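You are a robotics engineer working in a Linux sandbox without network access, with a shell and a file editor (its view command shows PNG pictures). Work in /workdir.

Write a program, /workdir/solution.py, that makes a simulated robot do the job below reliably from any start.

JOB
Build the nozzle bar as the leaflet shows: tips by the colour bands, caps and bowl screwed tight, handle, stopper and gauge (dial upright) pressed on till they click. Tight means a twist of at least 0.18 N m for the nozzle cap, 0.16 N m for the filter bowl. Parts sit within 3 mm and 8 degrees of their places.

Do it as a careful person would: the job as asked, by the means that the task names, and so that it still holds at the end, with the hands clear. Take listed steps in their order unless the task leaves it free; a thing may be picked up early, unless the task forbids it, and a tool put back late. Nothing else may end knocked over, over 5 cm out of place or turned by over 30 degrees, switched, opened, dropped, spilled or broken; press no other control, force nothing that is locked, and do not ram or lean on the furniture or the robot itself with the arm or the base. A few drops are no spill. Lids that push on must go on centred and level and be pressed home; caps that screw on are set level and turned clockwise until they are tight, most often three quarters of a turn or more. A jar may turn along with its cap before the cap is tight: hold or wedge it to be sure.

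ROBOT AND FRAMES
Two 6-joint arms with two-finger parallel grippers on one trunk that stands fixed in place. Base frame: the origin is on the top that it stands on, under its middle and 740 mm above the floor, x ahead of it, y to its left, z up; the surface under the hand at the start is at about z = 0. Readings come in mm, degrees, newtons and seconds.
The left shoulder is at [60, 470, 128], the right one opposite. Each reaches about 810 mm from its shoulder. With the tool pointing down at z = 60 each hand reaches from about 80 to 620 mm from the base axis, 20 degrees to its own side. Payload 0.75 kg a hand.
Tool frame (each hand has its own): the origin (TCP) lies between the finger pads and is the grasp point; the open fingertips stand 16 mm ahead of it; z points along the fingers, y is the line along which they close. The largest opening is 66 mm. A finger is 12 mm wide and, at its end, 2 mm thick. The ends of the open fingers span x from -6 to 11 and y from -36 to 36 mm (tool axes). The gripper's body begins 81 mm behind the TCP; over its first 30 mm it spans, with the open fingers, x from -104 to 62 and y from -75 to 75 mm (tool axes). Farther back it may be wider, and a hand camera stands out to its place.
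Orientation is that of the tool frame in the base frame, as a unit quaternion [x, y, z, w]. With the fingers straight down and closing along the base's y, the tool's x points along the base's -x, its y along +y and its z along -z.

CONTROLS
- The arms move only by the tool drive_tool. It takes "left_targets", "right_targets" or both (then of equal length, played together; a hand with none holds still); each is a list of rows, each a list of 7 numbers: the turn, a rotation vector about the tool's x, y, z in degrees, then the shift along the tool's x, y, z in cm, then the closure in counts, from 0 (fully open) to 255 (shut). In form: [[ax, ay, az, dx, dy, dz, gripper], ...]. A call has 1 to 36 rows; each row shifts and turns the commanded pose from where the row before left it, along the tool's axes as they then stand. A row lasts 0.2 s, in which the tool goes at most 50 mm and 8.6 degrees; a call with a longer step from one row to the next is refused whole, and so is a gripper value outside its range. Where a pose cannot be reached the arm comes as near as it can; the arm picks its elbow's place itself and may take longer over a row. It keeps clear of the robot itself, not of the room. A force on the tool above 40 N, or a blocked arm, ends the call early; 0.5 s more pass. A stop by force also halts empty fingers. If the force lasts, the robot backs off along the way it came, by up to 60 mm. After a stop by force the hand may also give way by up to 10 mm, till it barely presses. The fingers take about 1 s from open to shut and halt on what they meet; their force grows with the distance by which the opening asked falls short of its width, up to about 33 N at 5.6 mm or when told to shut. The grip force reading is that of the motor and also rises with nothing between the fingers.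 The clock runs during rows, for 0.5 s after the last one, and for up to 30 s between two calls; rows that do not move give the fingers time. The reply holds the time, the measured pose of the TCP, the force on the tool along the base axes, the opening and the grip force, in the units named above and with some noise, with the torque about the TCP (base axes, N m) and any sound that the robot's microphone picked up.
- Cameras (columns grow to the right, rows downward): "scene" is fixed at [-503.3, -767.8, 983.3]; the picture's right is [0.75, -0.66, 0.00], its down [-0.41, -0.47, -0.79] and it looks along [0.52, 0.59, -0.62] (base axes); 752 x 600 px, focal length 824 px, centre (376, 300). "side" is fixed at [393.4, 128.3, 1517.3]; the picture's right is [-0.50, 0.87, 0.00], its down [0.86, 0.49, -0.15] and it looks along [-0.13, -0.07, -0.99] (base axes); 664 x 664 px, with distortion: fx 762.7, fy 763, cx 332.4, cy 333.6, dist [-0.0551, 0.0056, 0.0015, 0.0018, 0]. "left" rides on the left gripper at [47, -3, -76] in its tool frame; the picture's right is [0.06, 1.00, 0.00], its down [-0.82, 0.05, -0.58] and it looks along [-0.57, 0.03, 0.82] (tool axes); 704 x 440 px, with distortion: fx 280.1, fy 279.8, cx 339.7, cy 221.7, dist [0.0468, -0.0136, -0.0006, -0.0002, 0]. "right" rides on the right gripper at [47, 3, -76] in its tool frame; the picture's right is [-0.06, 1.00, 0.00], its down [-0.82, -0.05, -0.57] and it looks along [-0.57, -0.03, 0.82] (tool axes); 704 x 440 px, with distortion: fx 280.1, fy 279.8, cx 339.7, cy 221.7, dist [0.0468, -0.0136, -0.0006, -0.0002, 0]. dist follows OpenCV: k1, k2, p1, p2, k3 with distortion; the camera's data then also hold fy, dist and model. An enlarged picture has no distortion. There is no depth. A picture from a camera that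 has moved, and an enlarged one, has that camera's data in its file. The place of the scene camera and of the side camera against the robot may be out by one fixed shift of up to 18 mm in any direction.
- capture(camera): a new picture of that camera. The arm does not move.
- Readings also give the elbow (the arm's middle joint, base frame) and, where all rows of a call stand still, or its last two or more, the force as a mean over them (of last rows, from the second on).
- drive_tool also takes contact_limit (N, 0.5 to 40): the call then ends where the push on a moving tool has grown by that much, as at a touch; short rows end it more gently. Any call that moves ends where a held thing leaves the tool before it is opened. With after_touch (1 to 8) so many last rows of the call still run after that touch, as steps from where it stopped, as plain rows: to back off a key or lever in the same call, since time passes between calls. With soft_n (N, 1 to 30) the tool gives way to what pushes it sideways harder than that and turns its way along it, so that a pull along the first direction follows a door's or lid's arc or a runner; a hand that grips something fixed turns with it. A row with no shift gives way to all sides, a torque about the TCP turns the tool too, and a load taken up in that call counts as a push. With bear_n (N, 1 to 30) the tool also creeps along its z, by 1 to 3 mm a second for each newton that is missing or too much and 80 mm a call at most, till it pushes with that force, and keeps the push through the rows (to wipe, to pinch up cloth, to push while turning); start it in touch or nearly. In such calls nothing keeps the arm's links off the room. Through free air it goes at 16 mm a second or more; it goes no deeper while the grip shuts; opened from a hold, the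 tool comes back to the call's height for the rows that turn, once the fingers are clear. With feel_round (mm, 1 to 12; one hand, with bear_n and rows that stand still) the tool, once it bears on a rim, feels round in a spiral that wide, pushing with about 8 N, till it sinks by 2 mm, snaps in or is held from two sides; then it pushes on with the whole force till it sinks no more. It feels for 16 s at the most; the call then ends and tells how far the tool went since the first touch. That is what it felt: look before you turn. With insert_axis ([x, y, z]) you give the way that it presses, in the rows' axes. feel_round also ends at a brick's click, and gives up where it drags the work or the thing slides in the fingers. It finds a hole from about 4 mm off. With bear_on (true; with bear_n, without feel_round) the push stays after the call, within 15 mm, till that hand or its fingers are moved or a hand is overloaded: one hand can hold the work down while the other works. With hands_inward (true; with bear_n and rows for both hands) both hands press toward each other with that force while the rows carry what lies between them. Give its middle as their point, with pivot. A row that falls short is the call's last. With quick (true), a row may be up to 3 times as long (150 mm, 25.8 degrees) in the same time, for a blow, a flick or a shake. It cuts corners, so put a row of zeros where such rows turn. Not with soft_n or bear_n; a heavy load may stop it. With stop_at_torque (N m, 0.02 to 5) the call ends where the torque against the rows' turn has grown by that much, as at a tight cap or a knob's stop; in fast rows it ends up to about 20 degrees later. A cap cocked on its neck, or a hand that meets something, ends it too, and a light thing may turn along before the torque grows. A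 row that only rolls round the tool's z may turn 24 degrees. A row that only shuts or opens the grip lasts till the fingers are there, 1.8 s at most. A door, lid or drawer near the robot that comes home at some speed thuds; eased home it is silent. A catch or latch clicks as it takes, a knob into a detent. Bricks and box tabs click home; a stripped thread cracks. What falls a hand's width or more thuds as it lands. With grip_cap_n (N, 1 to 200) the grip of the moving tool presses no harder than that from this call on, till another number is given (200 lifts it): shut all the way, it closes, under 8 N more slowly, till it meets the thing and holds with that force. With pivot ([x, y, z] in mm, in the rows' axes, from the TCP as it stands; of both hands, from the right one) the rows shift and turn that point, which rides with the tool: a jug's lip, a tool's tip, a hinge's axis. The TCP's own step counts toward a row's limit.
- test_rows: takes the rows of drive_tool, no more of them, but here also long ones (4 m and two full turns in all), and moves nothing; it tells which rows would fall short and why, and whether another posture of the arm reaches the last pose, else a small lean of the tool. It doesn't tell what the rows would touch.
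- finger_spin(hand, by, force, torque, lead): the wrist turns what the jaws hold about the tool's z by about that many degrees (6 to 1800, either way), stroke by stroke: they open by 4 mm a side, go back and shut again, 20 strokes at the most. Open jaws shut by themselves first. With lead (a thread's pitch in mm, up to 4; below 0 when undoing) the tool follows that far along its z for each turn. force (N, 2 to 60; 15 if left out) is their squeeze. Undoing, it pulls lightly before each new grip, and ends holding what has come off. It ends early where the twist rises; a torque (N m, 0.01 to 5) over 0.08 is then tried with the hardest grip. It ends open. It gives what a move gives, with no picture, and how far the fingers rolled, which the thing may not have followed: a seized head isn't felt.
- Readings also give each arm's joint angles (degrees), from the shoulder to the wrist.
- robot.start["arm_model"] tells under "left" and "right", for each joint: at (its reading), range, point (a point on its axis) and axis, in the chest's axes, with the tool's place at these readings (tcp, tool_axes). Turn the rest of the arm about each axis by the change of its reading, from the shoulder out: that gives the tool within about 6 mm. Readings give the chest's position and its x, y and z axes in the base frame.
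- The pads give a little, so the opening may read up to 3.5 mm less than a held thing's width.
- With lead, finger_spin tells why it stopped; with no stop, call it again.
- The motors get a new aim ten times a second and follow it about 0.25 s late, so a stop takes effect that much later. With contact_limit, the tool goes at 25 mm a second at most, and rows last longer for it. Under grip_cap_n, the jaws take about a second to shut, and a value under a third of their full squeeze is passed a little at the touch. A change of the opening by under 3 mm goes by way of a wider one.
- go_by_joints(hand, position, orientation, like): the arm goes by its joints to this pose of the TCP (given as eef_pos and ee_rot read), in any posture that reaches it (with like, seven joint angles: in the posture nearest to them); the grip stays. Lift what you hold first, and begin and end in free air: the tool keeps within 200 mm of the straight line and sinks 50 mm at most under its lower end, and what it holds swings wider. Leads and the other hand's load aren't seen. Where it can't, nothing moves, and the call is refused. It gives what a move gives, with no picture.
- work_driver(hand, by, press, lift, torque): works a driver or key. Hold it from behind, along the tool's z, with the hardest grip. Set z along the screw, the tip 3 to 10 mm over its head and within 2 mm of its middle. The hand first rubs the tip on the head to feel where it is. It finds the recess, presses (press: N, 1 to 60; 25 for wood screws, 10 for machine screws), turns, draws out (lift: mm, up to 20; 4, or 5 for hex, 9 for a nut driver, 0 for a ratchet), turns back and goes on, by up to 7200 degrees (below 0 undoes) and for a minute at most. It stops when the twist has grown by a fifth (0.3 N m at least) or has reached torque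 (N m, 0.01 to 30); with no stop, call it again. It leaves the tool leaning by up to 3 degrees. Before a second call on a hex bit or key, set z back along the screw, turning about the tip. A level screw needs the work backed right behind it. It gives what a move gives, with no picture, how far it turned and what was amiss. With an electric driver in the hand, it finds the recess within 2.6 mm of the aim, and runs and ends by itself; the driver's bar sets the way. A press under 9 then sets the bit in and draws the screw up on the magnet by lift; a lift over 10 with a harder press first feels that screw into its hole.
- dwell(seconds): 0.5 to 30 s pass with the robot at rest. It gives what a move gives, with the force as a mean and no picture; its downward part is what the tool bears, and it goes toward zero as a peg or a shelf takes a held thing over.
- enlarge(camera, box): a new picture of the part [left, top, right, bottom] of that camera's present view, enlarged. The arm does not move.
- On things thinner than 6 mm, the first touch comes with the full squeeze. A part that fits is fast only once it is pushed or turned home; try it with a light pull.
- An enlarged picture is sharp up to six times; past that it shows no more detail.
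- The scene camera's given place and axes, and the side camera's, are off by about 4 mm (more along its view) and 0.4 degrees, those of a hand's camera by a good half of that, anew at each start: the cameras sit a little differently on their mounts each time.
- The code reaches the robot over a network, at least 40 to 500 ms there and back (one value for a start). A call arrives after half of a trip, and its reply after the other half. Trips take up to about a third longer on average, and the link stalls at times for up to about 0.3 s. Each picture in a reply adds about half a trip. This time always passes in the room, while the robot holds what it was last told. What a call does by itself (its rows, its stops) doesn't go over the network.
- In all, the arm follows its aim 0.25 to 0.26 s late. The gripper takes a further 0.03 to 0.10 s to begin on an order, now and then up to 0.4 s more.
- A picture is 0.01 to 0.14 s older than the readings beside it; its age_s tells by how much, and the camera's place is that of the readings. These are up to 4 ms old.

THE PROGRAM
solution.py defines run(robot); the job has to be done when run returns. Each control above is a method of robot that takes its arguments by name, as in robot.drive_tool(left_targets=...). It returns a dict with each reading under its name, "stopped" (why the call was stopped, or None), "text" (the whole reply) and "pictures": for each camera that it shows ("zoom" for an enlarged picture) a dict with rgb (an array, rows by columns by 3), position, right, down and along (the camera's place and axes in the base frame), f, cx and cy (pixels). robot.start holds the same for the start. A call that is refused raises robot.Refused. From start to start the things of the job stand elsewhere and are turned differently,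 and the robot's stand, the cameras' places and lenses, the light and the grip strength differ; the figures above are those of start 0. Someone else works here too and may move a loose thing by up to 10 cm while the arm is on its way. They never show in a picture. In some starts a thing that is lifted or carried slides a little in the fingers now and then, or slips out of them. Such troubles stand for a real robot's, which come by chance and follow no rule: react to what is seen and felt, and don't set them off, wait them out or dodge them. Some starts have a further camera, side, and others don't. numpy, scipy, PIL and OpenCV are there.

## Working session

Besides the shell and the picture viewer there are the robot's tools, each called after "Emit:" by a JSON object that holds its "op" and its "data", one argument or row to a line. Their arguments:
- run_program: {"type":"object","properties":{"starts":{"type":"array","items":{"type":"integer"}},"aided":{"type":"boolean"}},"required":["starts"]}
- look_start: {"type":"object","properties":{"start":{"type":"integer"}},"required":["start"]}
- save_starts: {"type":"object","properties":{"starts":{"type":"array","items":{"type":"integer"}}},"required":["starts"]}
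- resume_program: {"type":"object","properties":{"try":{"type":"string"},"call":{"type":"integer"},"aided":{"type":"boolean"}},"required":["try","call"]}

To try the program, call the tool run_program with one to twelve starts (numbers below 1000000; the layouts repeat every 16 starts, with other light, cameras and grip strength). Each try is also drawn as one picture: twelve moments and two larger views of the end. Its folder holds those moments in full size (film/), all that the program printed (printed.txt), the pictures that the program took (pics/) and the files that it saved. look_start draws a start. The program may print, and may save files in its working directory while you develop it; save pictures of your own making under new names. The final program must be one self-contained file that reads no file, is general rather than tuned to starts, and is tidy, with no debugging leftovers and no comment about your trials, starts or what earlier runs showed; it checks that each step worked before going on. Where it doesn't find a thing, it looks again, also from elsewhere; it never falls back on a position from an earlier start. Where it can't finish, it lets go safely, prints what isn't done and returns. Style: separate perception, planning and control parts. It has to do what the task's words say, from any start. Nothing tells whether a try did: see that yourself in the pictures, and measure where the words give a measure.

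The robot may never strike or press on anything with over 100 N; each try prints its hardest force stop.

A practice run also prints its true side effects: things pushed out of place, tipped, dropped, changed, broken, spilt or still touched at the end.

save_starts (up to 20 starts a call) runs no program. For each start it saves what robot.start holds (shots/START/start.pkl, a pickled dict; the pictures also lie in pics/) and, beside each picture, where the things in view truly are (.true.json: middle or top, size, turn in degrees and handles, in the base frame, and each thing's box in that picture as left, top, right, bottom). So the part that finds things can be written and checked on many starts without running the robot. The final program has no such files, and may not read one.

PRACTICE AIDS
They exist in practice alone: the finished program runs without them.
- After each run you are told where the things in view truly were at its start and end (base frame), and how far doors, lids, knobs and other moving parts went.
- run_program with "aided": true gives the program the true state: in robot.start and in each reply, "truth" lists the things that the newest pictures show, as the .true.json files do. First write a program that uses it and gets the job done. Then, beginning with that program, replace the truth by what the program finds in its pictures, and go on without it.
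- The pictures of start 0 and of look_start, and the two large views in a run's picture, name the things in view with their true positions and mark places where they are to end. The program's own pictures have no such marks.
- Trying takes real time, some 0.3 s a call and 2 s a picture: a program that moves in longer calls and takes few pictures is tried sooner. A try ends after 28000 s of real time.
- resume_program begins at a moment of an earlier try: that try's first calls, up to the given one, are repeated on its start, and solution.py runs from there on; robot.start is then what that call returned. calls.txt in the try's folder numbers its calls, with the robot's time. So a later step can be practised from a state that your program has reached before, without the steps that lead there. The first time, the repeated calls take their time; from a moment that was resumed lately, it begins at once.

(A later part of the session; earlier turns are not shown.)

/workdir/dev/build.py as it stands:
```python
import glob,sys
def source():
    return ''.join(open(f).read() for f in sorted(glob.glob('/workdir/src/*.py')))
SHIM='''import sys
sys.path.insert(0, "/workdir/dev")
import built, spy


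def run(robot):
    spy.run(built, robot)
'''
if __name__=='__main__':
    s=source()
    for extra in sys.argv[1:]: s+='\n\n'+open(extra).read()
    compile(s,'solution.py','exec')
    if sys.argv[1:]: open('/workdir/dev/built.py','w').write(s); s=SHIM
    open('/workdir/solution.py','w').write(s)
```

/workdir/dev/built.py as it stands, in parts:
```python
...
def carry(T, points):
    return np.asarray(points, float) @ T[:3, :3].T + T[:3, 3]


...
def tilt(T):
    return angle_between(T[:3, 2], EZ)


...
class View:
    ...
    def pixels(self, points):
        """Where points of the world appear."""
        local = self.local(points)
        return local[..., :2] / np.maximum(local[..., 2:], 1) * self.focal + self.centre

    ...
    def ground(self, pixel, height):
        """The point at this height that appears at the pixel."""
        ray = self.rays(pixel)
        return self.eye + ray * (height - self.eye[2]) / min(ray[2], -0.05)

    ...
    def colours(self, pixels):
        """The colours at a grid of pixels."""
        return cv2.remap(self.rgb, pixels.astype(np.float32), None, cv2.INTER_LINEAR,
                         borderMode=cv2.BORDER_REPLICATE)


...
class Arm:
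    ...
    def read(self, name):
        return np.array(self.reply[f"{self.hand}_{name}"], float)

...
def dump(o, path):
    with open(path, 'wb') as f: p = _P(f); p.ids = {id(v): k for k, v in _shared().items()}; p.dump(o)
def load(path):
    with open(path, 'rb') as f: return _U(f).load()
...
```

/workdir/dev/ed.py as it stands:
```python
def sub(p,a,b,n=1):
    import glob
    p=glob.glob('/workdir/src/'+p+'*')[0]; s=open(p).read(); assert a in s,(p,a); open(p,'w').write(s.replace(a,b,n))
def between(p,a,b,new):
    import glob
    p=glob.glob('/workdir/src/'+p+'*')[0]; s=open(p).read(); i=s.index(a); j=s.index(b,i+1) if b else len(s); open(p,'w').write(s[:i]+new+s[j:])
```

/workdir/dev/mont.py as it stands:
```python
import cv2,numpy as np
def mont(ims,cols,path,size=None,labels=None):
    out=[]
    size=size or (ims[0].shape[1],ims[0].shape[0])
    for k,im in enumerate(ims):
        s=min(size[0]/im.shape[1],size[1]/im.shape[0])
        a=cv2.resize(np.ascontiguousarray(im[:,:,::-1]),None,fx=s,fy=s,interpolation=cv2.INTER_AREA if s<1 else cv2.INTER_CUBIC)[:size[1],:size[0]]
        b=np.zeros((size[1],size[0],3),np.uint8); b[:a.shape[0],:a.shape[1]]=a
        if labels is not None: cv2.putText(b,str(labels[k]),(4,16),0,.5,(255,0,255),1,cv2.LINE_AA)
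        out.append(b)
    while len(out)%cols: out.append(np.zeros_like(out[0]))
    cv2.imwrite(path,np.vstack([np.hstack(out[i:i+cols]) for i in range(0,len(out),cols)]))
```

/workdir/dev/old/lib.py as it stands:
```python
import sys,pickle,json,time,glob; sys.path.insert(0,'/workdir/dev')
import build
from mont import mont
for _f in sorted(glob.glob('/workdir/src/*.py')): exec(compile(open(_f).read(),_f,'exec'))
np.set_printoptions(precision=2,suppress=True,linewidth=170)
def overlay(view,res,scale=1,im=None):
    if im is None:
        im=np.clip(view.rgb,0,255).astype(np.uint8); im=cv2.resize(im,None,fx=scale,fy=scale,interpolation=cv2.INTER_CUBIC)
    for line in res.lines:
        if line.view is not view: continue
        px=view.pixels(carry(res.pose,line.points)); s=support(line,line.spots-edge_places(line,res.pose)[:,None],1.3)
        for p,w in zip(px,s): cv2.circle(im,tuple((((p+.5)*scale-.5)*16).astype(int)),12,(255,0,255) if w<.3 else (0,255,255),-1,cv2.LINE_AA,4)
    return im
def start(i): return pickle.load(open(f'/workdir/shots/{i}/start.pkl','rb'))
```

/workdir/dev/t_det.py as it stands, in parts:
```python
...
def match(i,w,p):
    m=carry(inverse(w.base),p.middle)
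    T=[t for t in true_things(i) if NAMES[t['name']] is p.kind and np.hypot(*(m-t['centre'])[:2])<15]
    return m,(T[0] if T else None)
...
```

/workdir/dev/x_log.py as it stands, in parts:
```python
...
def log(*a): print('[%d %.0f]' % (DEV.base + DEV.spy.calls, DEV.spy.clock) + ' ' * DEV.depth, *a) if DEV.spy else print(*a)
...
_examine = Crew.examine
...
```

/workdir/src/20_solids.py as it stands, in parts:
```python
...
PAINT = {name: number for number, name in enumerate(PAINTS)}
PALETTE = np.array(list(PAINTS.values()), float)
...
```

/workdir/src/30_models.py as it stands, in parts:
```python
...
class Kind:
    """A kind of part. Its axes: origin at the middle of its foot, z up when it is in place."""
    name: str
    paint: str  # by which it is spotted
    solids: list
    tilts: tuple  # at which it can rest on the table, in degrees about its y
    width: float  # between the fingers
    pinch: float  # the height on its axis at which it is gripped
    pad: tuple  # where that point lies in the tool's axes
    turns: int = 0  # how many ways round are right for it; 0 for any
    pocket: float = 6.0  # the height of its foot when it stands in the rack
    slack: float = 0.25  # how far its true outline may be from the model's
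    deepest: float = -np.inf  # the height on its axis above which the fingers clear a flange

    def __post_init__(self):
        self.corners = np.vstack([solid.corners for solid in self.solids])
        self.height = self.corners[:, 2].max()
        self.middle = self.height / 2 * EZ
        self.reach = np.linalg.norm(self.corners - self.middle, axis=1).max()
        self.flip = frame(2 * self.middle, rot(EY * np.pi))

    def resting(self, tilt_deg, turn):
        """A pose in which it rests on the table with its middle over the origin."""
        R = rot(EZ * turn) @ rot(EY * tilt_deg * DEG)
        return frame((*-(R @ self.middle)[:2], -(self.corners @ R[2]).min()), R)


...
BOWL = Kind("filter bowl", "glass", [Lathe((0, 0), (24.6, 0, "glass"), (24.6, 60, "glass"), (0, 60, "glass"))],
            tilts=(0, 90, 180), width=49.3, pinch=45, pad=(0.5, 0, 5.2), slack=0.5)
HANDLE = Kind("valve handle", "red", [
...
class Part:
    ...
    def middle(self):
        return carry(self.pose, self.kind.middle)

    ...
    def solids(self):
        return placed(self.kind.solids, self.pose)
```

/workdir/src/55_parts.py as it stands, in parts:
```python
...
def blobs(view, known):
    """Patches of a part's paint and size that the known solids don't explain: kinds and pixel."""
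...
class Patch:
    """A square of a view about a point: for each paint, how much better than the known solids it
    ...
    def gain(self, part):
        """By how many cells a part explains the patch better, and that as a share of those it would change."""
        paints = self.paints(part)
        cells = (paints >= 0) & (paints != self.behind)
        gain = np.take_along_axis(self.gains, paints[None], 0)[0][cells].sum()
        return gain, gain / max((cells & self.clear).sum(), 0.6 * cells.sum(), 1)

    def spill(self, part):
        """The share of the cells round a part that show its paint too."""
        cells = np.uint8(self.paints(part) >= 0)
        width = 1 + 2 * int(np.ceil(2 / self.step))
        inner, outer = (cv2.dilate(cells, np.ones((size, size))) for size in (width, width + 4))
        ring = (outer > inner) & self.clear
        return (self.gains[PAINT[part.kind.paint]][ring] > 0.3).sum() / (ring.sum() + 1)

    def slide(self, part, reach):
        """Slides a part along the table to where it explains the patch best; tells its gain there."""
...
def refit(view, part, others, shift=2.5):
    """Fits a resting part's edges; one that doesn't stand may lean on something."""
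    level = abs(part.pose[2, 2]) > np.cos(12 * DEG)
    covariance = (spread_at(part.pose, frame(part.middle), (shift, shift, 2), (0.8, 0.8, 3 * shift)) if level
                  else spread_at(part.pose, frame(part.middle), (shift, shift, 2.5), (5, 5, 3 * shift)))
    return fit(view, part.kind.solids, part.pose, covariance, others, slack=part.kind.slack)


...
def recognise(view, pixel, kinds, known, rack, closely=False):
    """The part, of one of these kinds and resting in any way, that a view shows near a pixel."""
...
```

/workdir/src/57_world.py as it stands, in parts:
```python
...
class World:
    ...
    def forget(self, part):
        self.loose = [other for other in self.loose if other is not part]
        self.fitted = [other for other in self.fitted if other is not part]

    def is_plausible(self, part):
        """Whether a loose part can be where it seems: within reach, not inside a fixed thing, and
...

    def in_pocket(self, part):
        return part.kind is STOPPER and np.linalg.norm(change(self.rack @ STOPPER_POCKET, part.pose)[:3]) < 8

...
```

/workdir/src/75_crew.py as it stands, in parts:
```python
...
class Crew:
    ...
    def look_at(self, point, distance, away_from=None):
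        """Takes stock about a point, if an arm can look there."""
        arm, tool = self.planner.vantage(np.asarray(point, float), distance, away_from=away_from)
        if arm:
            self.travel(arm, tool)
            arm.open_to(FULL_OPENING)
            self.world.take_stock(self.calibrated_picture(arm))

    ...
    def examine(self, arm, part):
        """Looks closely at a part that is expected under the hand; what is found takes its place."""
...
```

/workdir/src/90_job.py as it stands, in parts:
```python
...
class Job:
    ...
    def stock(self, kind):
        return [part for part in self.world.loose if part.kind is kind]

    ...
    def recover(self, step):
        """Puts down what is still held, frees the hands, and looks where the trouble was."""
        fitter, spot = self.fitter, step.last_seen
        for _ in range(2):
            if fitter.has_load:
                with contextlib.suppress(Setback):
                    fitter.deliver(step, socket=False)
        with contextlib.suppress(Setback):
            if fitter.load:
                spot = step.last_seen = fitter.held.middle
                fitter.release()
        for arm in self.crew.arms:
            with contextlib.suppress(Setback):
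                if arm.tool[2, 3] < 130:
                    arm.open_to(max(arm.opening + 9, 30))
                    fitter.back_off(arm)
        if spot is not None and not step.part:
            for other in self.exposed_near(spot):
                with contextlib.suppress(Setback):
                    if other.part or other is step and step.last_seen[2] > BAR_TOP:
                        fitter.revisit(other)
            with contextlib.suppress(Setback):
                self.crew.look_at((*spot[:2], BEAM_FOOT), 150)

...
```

View /workdir/pics/s.png

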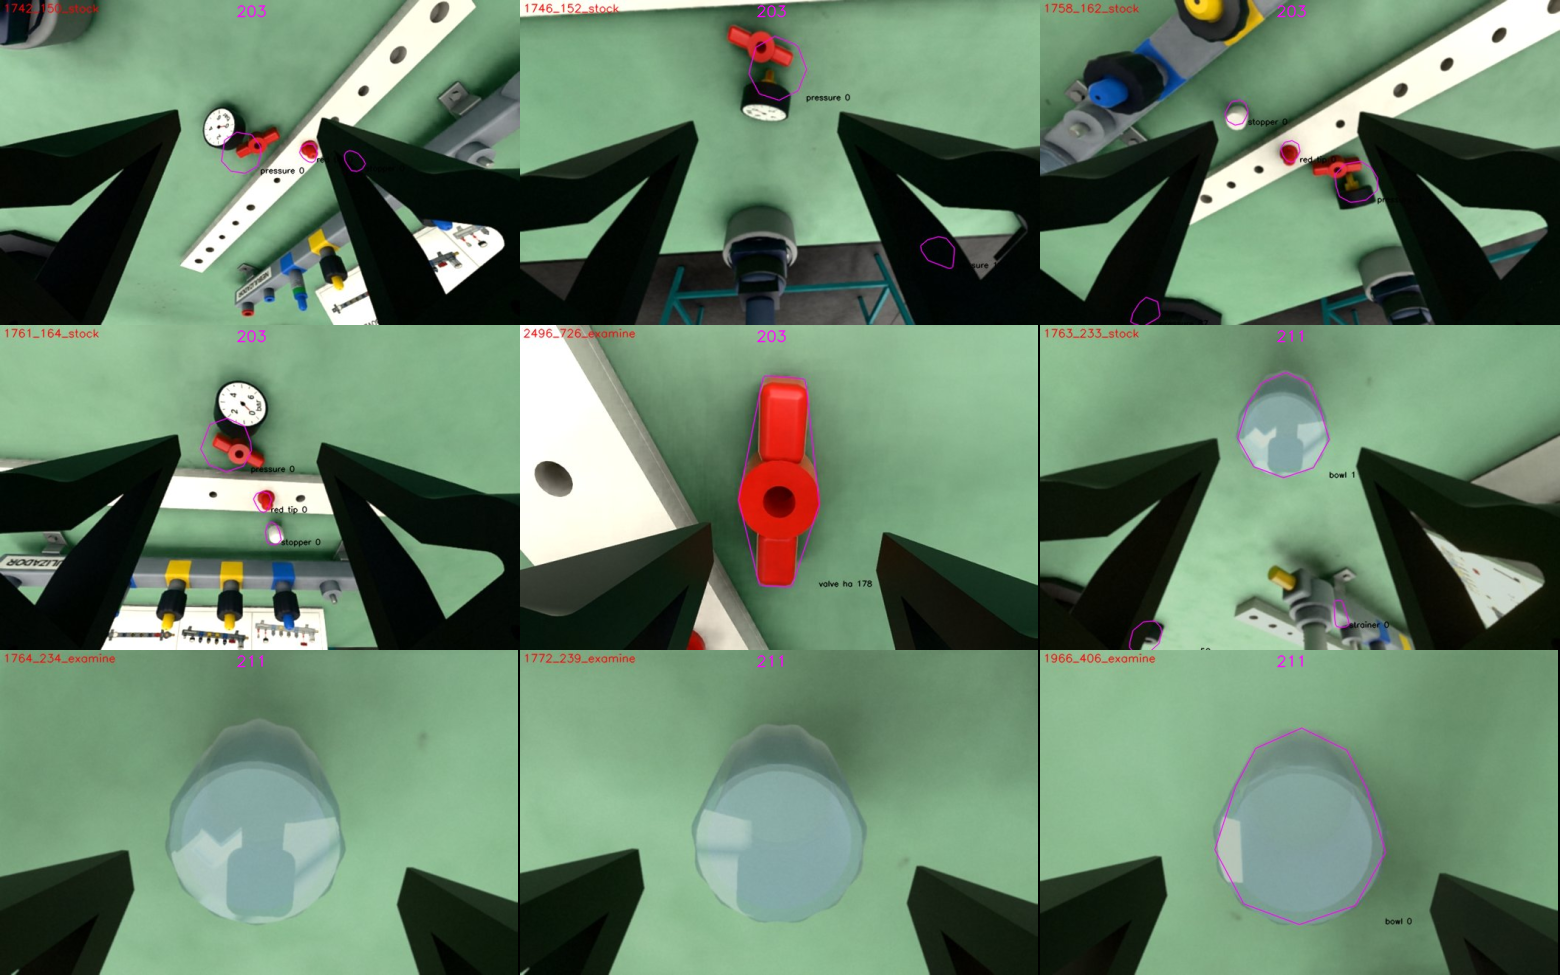

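```bash
cd /workdir/dev; cat t_exam.py; cat > t_b.py <<'EOF'
from lib import *
import lib
for f in sys.argv[1:]:
    world,view,part,r=load(glob.glob('../runs/'+f+'*examine.pkl')[0])
    if r: world.forget(r)
    known=world.solids()
    patch=Patch(view,view.ground(view.pixels(part.middle),15),2*part.kind.reach+8,known)
    p=Part(part.kind,part.pose); g=patch.slide(p,part.kind.reach+6)
    found=refit(view,p,known); q=Part(part.kind,found.pose)
    print(f,'slide',g,'score',found.score,found.count,'gain',patch.gain(q),'spill',patch.spill(q))
    px=view.pixels(carry(q.pose,np.array([[0,0,60],[10,0,60],[-10,0,60],[0,15,60],[0,-15,60],[0,0,30]])))
    print(view.colours(px[None])[0].round())
print(PALETTE[PAINT['glass']],PALETTE[PAINT['table']])
EOF
python3 t_b.py 035_start211/f1764 035_start211/f1772 035_start211/f1966; sed -n 1,45p ../src/20_solids.py
```

```text
from lib import *
out={}
files=sorted(glob.glob('../runs/0[23]*/f*examine.pkl'))
files=[f for f in files if int(f.split('/')[2][:3])>=int(sys.argv[2])]
for f in files:
    try: world,view,part,r=load(f)
    except Exception as e: continue
    if r is part: continue
    if r: world.forget(r)
    kinds=[k for k in KINDS if k.paint==part.kind.paint]
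    q=recognise(view,view.pixels(part.middle),kinds,world.solids(),world.rack,closely=True)
    out[f]=(q and (q.kind.name,q.pose))
pickle.dump(out,open(sys.argv[1],'wb')); print(len(out))
035_start211/f1764 slide 58.97414016723633 score 0.260063048362233 272 gain (np.float32(61.162754), np.float64(0.2052441411370399)) spill 0.0
[[134. 169. 166.]
 [136. 170. 164.]
 [134. 170. 169.]
 [134. 167. 162.]
 [133. 170. 169.]
 [136. 168. 162.]]
035_start211/f1772 slide 56.2048454284668 score 0.3561909167060414 267 gain (np.float32(59.36988), np.float64(0.20614541901482475)) spill 0.0
[[134. 170. 168.]
 [134. 170. 169.]
 [136. 172. 170.]
 [138. 174. 167.]
 [134. 170. 167.]
 [137. 172. 166.]]
035_start211/f1966 slide 62.81857681274414 score 0.33890331884664754 264 gain (np.float32(63.272682), np.float64(0.21818166272393588)) spill 0.0
[[132. 161. 157.]
 [130. 160. 160.]
 [132. 164. 155.]
 [131. 158. 157.]
 [131. 163. 161.]
 [133. 165. 157.]]
[[132. 162. 178.]
 [105. 138. 138.]] [[135. 180. 140.]
 [135. 180. 140.]]
# ======================================================================================
# Solids and their paints
# ======================================================================================

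# The colours of a face that looks up and of an upright one, in a picture balanced on the table.
PAINTS = {
    "table": ((135, 180, 140), (135, 180, 140)), "grey": ((154, 162, 161), (112, 124, 115)),
    "steel": ((185, 195, 188), (110, 120, 108)), "hole": ((50, 50, 54), (30, 32, 33)),
    "blue": ((48, 100, 180), (12, 72, 138)), "yellow": ((230, 192, 55), (190, 152, 6)),
    "red": ((228, 58, 45), (140, 35, 15)), "green": ((50, 168, 75), (5, 92, 28)),
    "black": ((48, 49, 48), (16, 26, 18)), "dark": ((8, 16, 9), (3, 9, 4)),
    "white": ((250, 252, 242), (185, 195, 175)), "orange": ((250, 130, 45), (190, 100, 15)),
    "brass": ((160, 125, 10), (110, 95, 6)), "mesh": ((110, 130, 112), (68, 95, 70)),
    "glass": ((132, 162, 178), (105, 138, 138)), "finger": ((36, 42, 32), (26, 32, 22)),
    "plug": ((245, 248, 235), (140, 150, 128)), "pocket": ((115, 110, 95), (115, 110, 95)),
    "bore": ((85, 12, 4), (85, 12, 4)), "knob": ((172, 182, 158), (172, 182, 158)),
}
PAINT = {name: number for number, name in enumerate(PAINTS)}
PALETTE = np.array(list(PAINTS.values()), float)
TABLE_COLOUR = PALETTE[PAINT["table"], 0]


class Lathe:
    """A solid of revolution. Its profile runs from the foot's middle, round the outside, to the
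    top's middle, as (radius, height, paint of the face that ends there)."""

    def __init__(self, *profile, at=None):
        self.at = np.eye(4) if at is None else at
        self.r, self.z = np.array([corner[:2] for corner in profile], float).T
        self.paint = np.array([PAINT[corner[2]] for corner in profile[1:]])
        self.slant = unit(np.c_[np.diff(self.z), -np.diff(self.r)])
        self.middle = np.array([0, 0, (self.z.min() + self.z.max()) / 2])
        self.reach = np.hypot(self.r, self.z - self.middle[2]).max()
        self.sides = ConvexHull(np.c_[np.r_[self.r, -self.r], np.r_[self.z, self.z]]).equations
        self.corners = np.array([(r * np.cos(a), r * np.sin(a), z) for r, z in zip(self.r, self.z) if r > 0
                                 for a in np.arange(8) * np.pi / 4])

    def distance(self, points):
        """How far points lie outside the solid's hull."""
        flat = np.c_[np.hypot(points[:, 0], points[:, 1]), points[:, 2]]
        return (flat @ self.sides[:, :2].T + self.sides[:, 2]).max(1)

    def hit(self, eye, rays):
        """Where rays from the eye first meet the solid: distance, normal and paint."""
        r0, z0, dr, dz = self.r[:-1], self.z[:-1], np.diff(self.r), np.diff(self.z)
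```

```bash
cd /workdir/dev; cat > t_b2.py <<'EOF'
from lib import *
for run in sorted(glob.glob('../runs/03[0-9]*')):
    try: L=open(run+'/log.txt').read().splitlines()
    except FileNotFoundError: continue
    step=''
    for l in L:
        if 'ADVANCE' in l: step=l
        m=re.match(r'\[(\d+) .*examine (\d+) (.*)',l)
        if m and 'bowl' in step:
            f=glob.glob(f'{run}/f{int(m[1]):04d}_{m[2]}_examine.pkl')
            if not f: continue
            world,view,part,r=load(f[0])
            if r: world.forget(r)
            known=world.solids()
            patch=Patch(view,view.ground(view.pixels(part.middle),15),2*part.kind.reach+8,known)
            p=Part(part.kind,(r or part).pose); g=patch.slide(p,part.kind.reach+6)
            found=refit(view,p,known); q=Part(part.kind,found.pose)
            print(run[8:],m[1],bool(r),'tilt %.0f score %.2f n %d share %.2f spill %.2f'%(tilt(q.pose)/DEG,found.score,found.count,patch.gain(q)[1],patch.spill(q)))
EOF
python3 t_b2.py
```

```text
030_start66 620 True tilt 1 score 0.42 n 266 share 0.34 spill 0.00
030_start67 805 True tilt 0 score 0.48 n 259 share 0.37 spill 0.00
030_start68 629 True tilt 0 score 0.41 n 260 share 0.29 spill 0.00
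030_start71 593 True tilt 1 score 0.34 n 267 share 0.33 spill 0.01
030_start72 616 True tilt 1 score 0.39 n 279 share 0.35 spill 0.00
030_start74 619 True tilt 1 score 0.43 n 258 share 0.27 spill 0.00
030_start76 604 True tilt 1 score 0.30 n 266 share 0.45 spill 0.01
030_start79 589 True tilt 1 score 0.39 n 271 share 0.33 spill 0.00
031_start66 264 True tilt 1 score 0.42 n 267 share 0.31 spill 0.00
031_start68 259 True tilt 0 score 0.39 n 263 share 0.28 spill 0.00
031_start72 264 True tilt 1 score 0.38 n 275 share 0.39 spill 0.00
031_start74 291 True tilt 1 score 0.44 n 256 share 0.27 spill 0.00
032_start80 847 True tilt 0 score 0.45 n 272 share 0.34 spill 0.00
032_start83 779 True tilt 0 score 0.47 n 255 share 0.33 spill 0.00
032_start86 930 True tilt 1 score 0.39 n 266 share 0.29 spill 0.00
032_start88 683 False tilt 0 score 0.02 n 139 share -0.17 spill 0.00
032_start88 691 True tilt 2 score 0.27 n 279 share 0.29 spill 0.00
032_start91 756 True tilt 1 score 0.40 n 264 share 0.27 spill 0.00
032_start92 648 True tilt 1 score 0.32 n 253 share 0.47 spill 0.01
032_start93 773 True tilt 1 score 0.35 n 266 share 0.30 spill 0.00
032_start94 864 True tilt 1 score 0.43 n 263 share 0.37 spill 0.00
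034_start112 709 True tilt 0 score 0.39 n 263 share 0.25 spill 0.00
034_start114 875 True tilt 1 score 0.40 n 259 share 0.31 spill 0.00
034_start116 743 True tilt 0 score 0.45 n 256 share 0.33 spill 0.00
034_start117 678 True tilt 1 score 0.34 n 258 share 0.24 spill 0.00
034_start119 843 True tilt 1 score 0.33 n 259 share 0.30 spill 0.00
034_start121 688 True tilt 1 score 0.31 n 265 share 0.30 spill 0.00
034_start122 752 True tilt 1 score 0.42 n 267 share 0.31 spill 0.00
034_start125 718 True tilt 1 score 0.37 n 264 share 0.32 spill 0.00
034_start126 733 True tilt 1 score 0.41 n 260 share 0.37 spill 0.00
034_start127 831 True tilt 1 score 0.37 n 262 share 0.34 spill 0.00
035_start200 1483 True tilt 1 score 0.38 n 263 share 0.31 spill 0.00
035_start202 915 True tilt 0 score 0.40 n 271 share 0.29 spill 0.00
035_start203 1636 True tilt 0 score 0.50 n 257 share 0.35 spill 0.00
035_start204 962 True tilt 2 score 0.36 n 251 share 0.43 spill 0.00
035_start204 980 True tilt 0 score 0.33 n 229 share 0.42 spill 0.01
035_start205 947 True tilt 1 score 0.38 n 253 share 0.34 spill 0.00
035_start206 1605 True tilt 0 score 0.41 n 255 share 0.28 spill 0.00
035_start209 1498 True tilt 1 score 0.34 n 271 share 0.34 spill 0.00
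035_start210 771 True tilt 1 score 0.39 n 257 share 0.34 spill 0.00
035_start211 1764 False tilt 1 score 0.26 n 272 share 0.21 spill 0.00
035_start211 1772 False tilt 2 score 0.36 n 267 share 0.21 spill 0.00
035_start211 1966 True tilt 0 score 0.34 n 264 share 0.22 spill 0.00
035_start214 1149 True tilt 1 score 0.36 n 265 share 0.32 spill 0.00
035_start214 1179 True tilt 91 score 0.41 n 214 share 0.41 spill 0.01
035_start214 1199 True tilt 89 score 0.45 n 283 share 0.45 spill 0.00
035_start214 1218 True tilt 92 score 0.49 n 287 share 0.40 spill 0.00
035_start214 1238 True tilt 2 score 0.40 n 278 share 0.29 spill 0.00
```

```bash
cd /workdir/dev; cat > t_b3.py <<'EOF'
from lib import *
import collections
by=collections.defaultdict(list)
for f in sorted(glob.glob('../runs/03[245]*/f*examine.pkl')):
    world,view,part,r=load(f)
    if not r or r is part: continue
    world.forget(r); known=world.solids()
    patch=Patch(view,view.ground(view.pixels(part.middle),15),2*max(k.reach for k in KINDS if k.paint==r.kind.paint)+8,known)
    found=refit(view,r,known); q=Part(r.kind,found.pose)
    by[r.kind.name].append((found.score,patch.gain(q)[1],-patch.spill(q),found.count,f))
for k,v in by.items():
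    a=np.array([x[:4] for x in v],float)
    print('%-15s %3d'%(k,len(v)),*[f'{n} {np.quantile(a[:,i],[0,.05,.5])}' for i,n in enumerate(('score','share','spill','n'))])
    for x in v:
        if x[1]<.3 and k!='filter bowl' or x[0]<(.18 if x[1]>.5 else .3) or x[2]<-.12: print('      ',x[4][8:],np.array(x[:4],float))
EOF
python3 t_b3.py; for k in pinpoint sight_socket; do grep -h "fit [0-9]*_$k" ../runs/03[245]*/log.txt | awk '{print $6}' | sort -n | awk -v k=$k '{a[NR]=$1} END{print k, NR, a[1],a[2],a[3],a[5],a[10],a[20],a[50],a[int(NR/2)]}'; done
```

```text
strainer        168 score [0.18 0.27 0.5 ] share [0.43 0.47 0.68] spill [-0.05  0.   -0.  ] n [106.   137.05 160.  ]
       034_start121/f0155_123_examine.pkl [  0.22   0.49  -0.   174.  ]
blue tip         72 score [0.32 0.34 0.45] share [0.77 0.84 0.95] spill [ 0. -0. -0.] n [ 92.  138.  193.5]
yellow tip      167 score [0.21 0.32 0.42] share [0.58 0.7  0.91] spill [-0.03  0.    0.  ] n [117.  133.9 175. ]
nozzle cap      141 score [0.43 0.47 0.57] share [0.54 0.72 0.83] spill [-0.15 -0.02  0.  ] n [139. 219. 285.]
       035_start205/f0790_495_examine.pkl [  0.44   0.81  -0.15 287.  ]
filter screen    39 score [0.24 0.28 0.37] share [0.33 0.36 0.73] spill [ 0. -0.  0.] n [187.  221.8 233. ]
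       035_start209/f1303_686_examine.pkl [  0.29   0.39  -0.   225.  ]
       035_start211/f1694_183_examine.pkl [  0.28   0.36  -0.   256.  ]
       035_start211/f1713_192_examine.pkl [  0.29   0.33  -0.   237.  ]
filter bowl      33 score [0.27 0.32 0.39] share [0.22 0.24 0.32] spill [-0.01 -0.01  0.  ] n [214.  242.2 263. ]
       032_start88/f0691_475_examine.pkl [  0.27   0.29  -0.   279.  ]
valve handle     56 score [0.25 0.27 0.31] share [0.86 0.89 0.93] spill [ 0. -0. -0.] n [152. 168. 212.]
pressure gauge   45 score [0.34 0.42 0.7 ] share [0.52 0.55 0.63] spill [-0.11 -0.08  0.  ] n [234.  263.2 296. ]
stopper          34 score [0.24 0.31 0.46] share [0.4  0.43 0.55] spill [-0.03 -0.   -0.  ] n [107.  127.3 135.5]
       035_start200/f1646_161_examine.pkl [  0.24   0.49  -0.   129.  ]
pinpoint 848 0.00 0.00 0.00 0.00 0.00 0.01 0.26 0.42
sight_socket 3414 0.08 0.13 0.21 0.23 0.24 0.26 0.28 0.44
```

```bash
cd /workdir/dev; cat > t_stock_all.py <<'EOF'
from lib import *
out={}
for run in sorted(glob.glob('../runs/034*')):
    fs=sorted(glob.glob(run+'/f*stock.pkl'))
    for f in fs[:4]+fs[4::3]:
        world,view=load(f)
        fixed=world.solids(loose=False); res=[]
        for kinds,pixel in blobs(view,fixed):
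            if BOWL in kinds:
                others=[e for p in world.loose if p.kind not in kinds for e in p.solids]
                p=recognise(view,pixel,kinds,fixed+others,world.rack)
                res.append(p.middle.round() if p and world.is_plausible(p) else None)
        out[f]=res
pickle.dump(out,open(sys.argv[1],'wb')); print(len(out),sum(len(v) for v in out.values()),sum(x is not None for v in out.values() for x in v))
EOF
time python3 t_stock_all.py /tmp/b0.pkl
python3 - <<'EOF'
from ed import *
sub('30','''    deepest: float = -np.inf  #''','''    contrast: float = 1.0  # how well its paint stands out from the table
    deepest: float = -np.inf  #''')
sub('30','pad=(0.5, 0, 5.2), slack=0.5)','pad=(0.5, 0, 5.2), slack=0.5, contrast=0.5)')
sub('55','''        return gain, gain / max((cells & self.clear).sum(), 0.6 * cells.sum(), 1)''','''        return gain, gain / part.kind.contrast / max((cells & self.clear).sum(), 0.6 * cells.sum(), 1)''')
sub('57','''    def in_pocket(self, part):''','''    def doubt(self, point):
        """Lets the next view of the loose parts near a point count, since they may have been knocked."""
        for part in self.loose:
            if np.linalg.norm((part.middle - point)[:2]) < 120:
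                part.seen_from = np.inf

    def in_pocket(self, part):''')
sub('90','''            with contextlib.suppress(Setback):
                self.crew.look_at((*spot[:2], BEAM_FOOT), 150)''','''            self.world.doubt(spot)
            with contextlib.suppress(Setback):
                self.crew.look_at((*spot[:2], BEAM_FOOT), 150)''')
EOF
time python3 t_stock_all.py /tmp/b1.pkl
python3 - <<'EOF'
import pickle
a,b=(pickle.load(open(f'/tmp/b{i}.pkl','rb')) for i in (0,1))
for k in a:
    if str(a[k])!=str(b[k]): print(k[8:],a[k],b[k])
EOF
```

```text
181 52 34
181 52 37
034_start125/f0025_042_stock.pkl [None] [array([524., 321.,  30.])]
034_start127/f0642_372_stock.pkl [None] [array([410., 363.,  30.])]
034_start127/f0669_396_stock.pkl [None] [array([409., 363.,  29.])]
real	0m13.158s
user	0m19.945s
sys	0m0.640s

real	0m12.321s
user	0m19.609s
sys	0m0.677s
```

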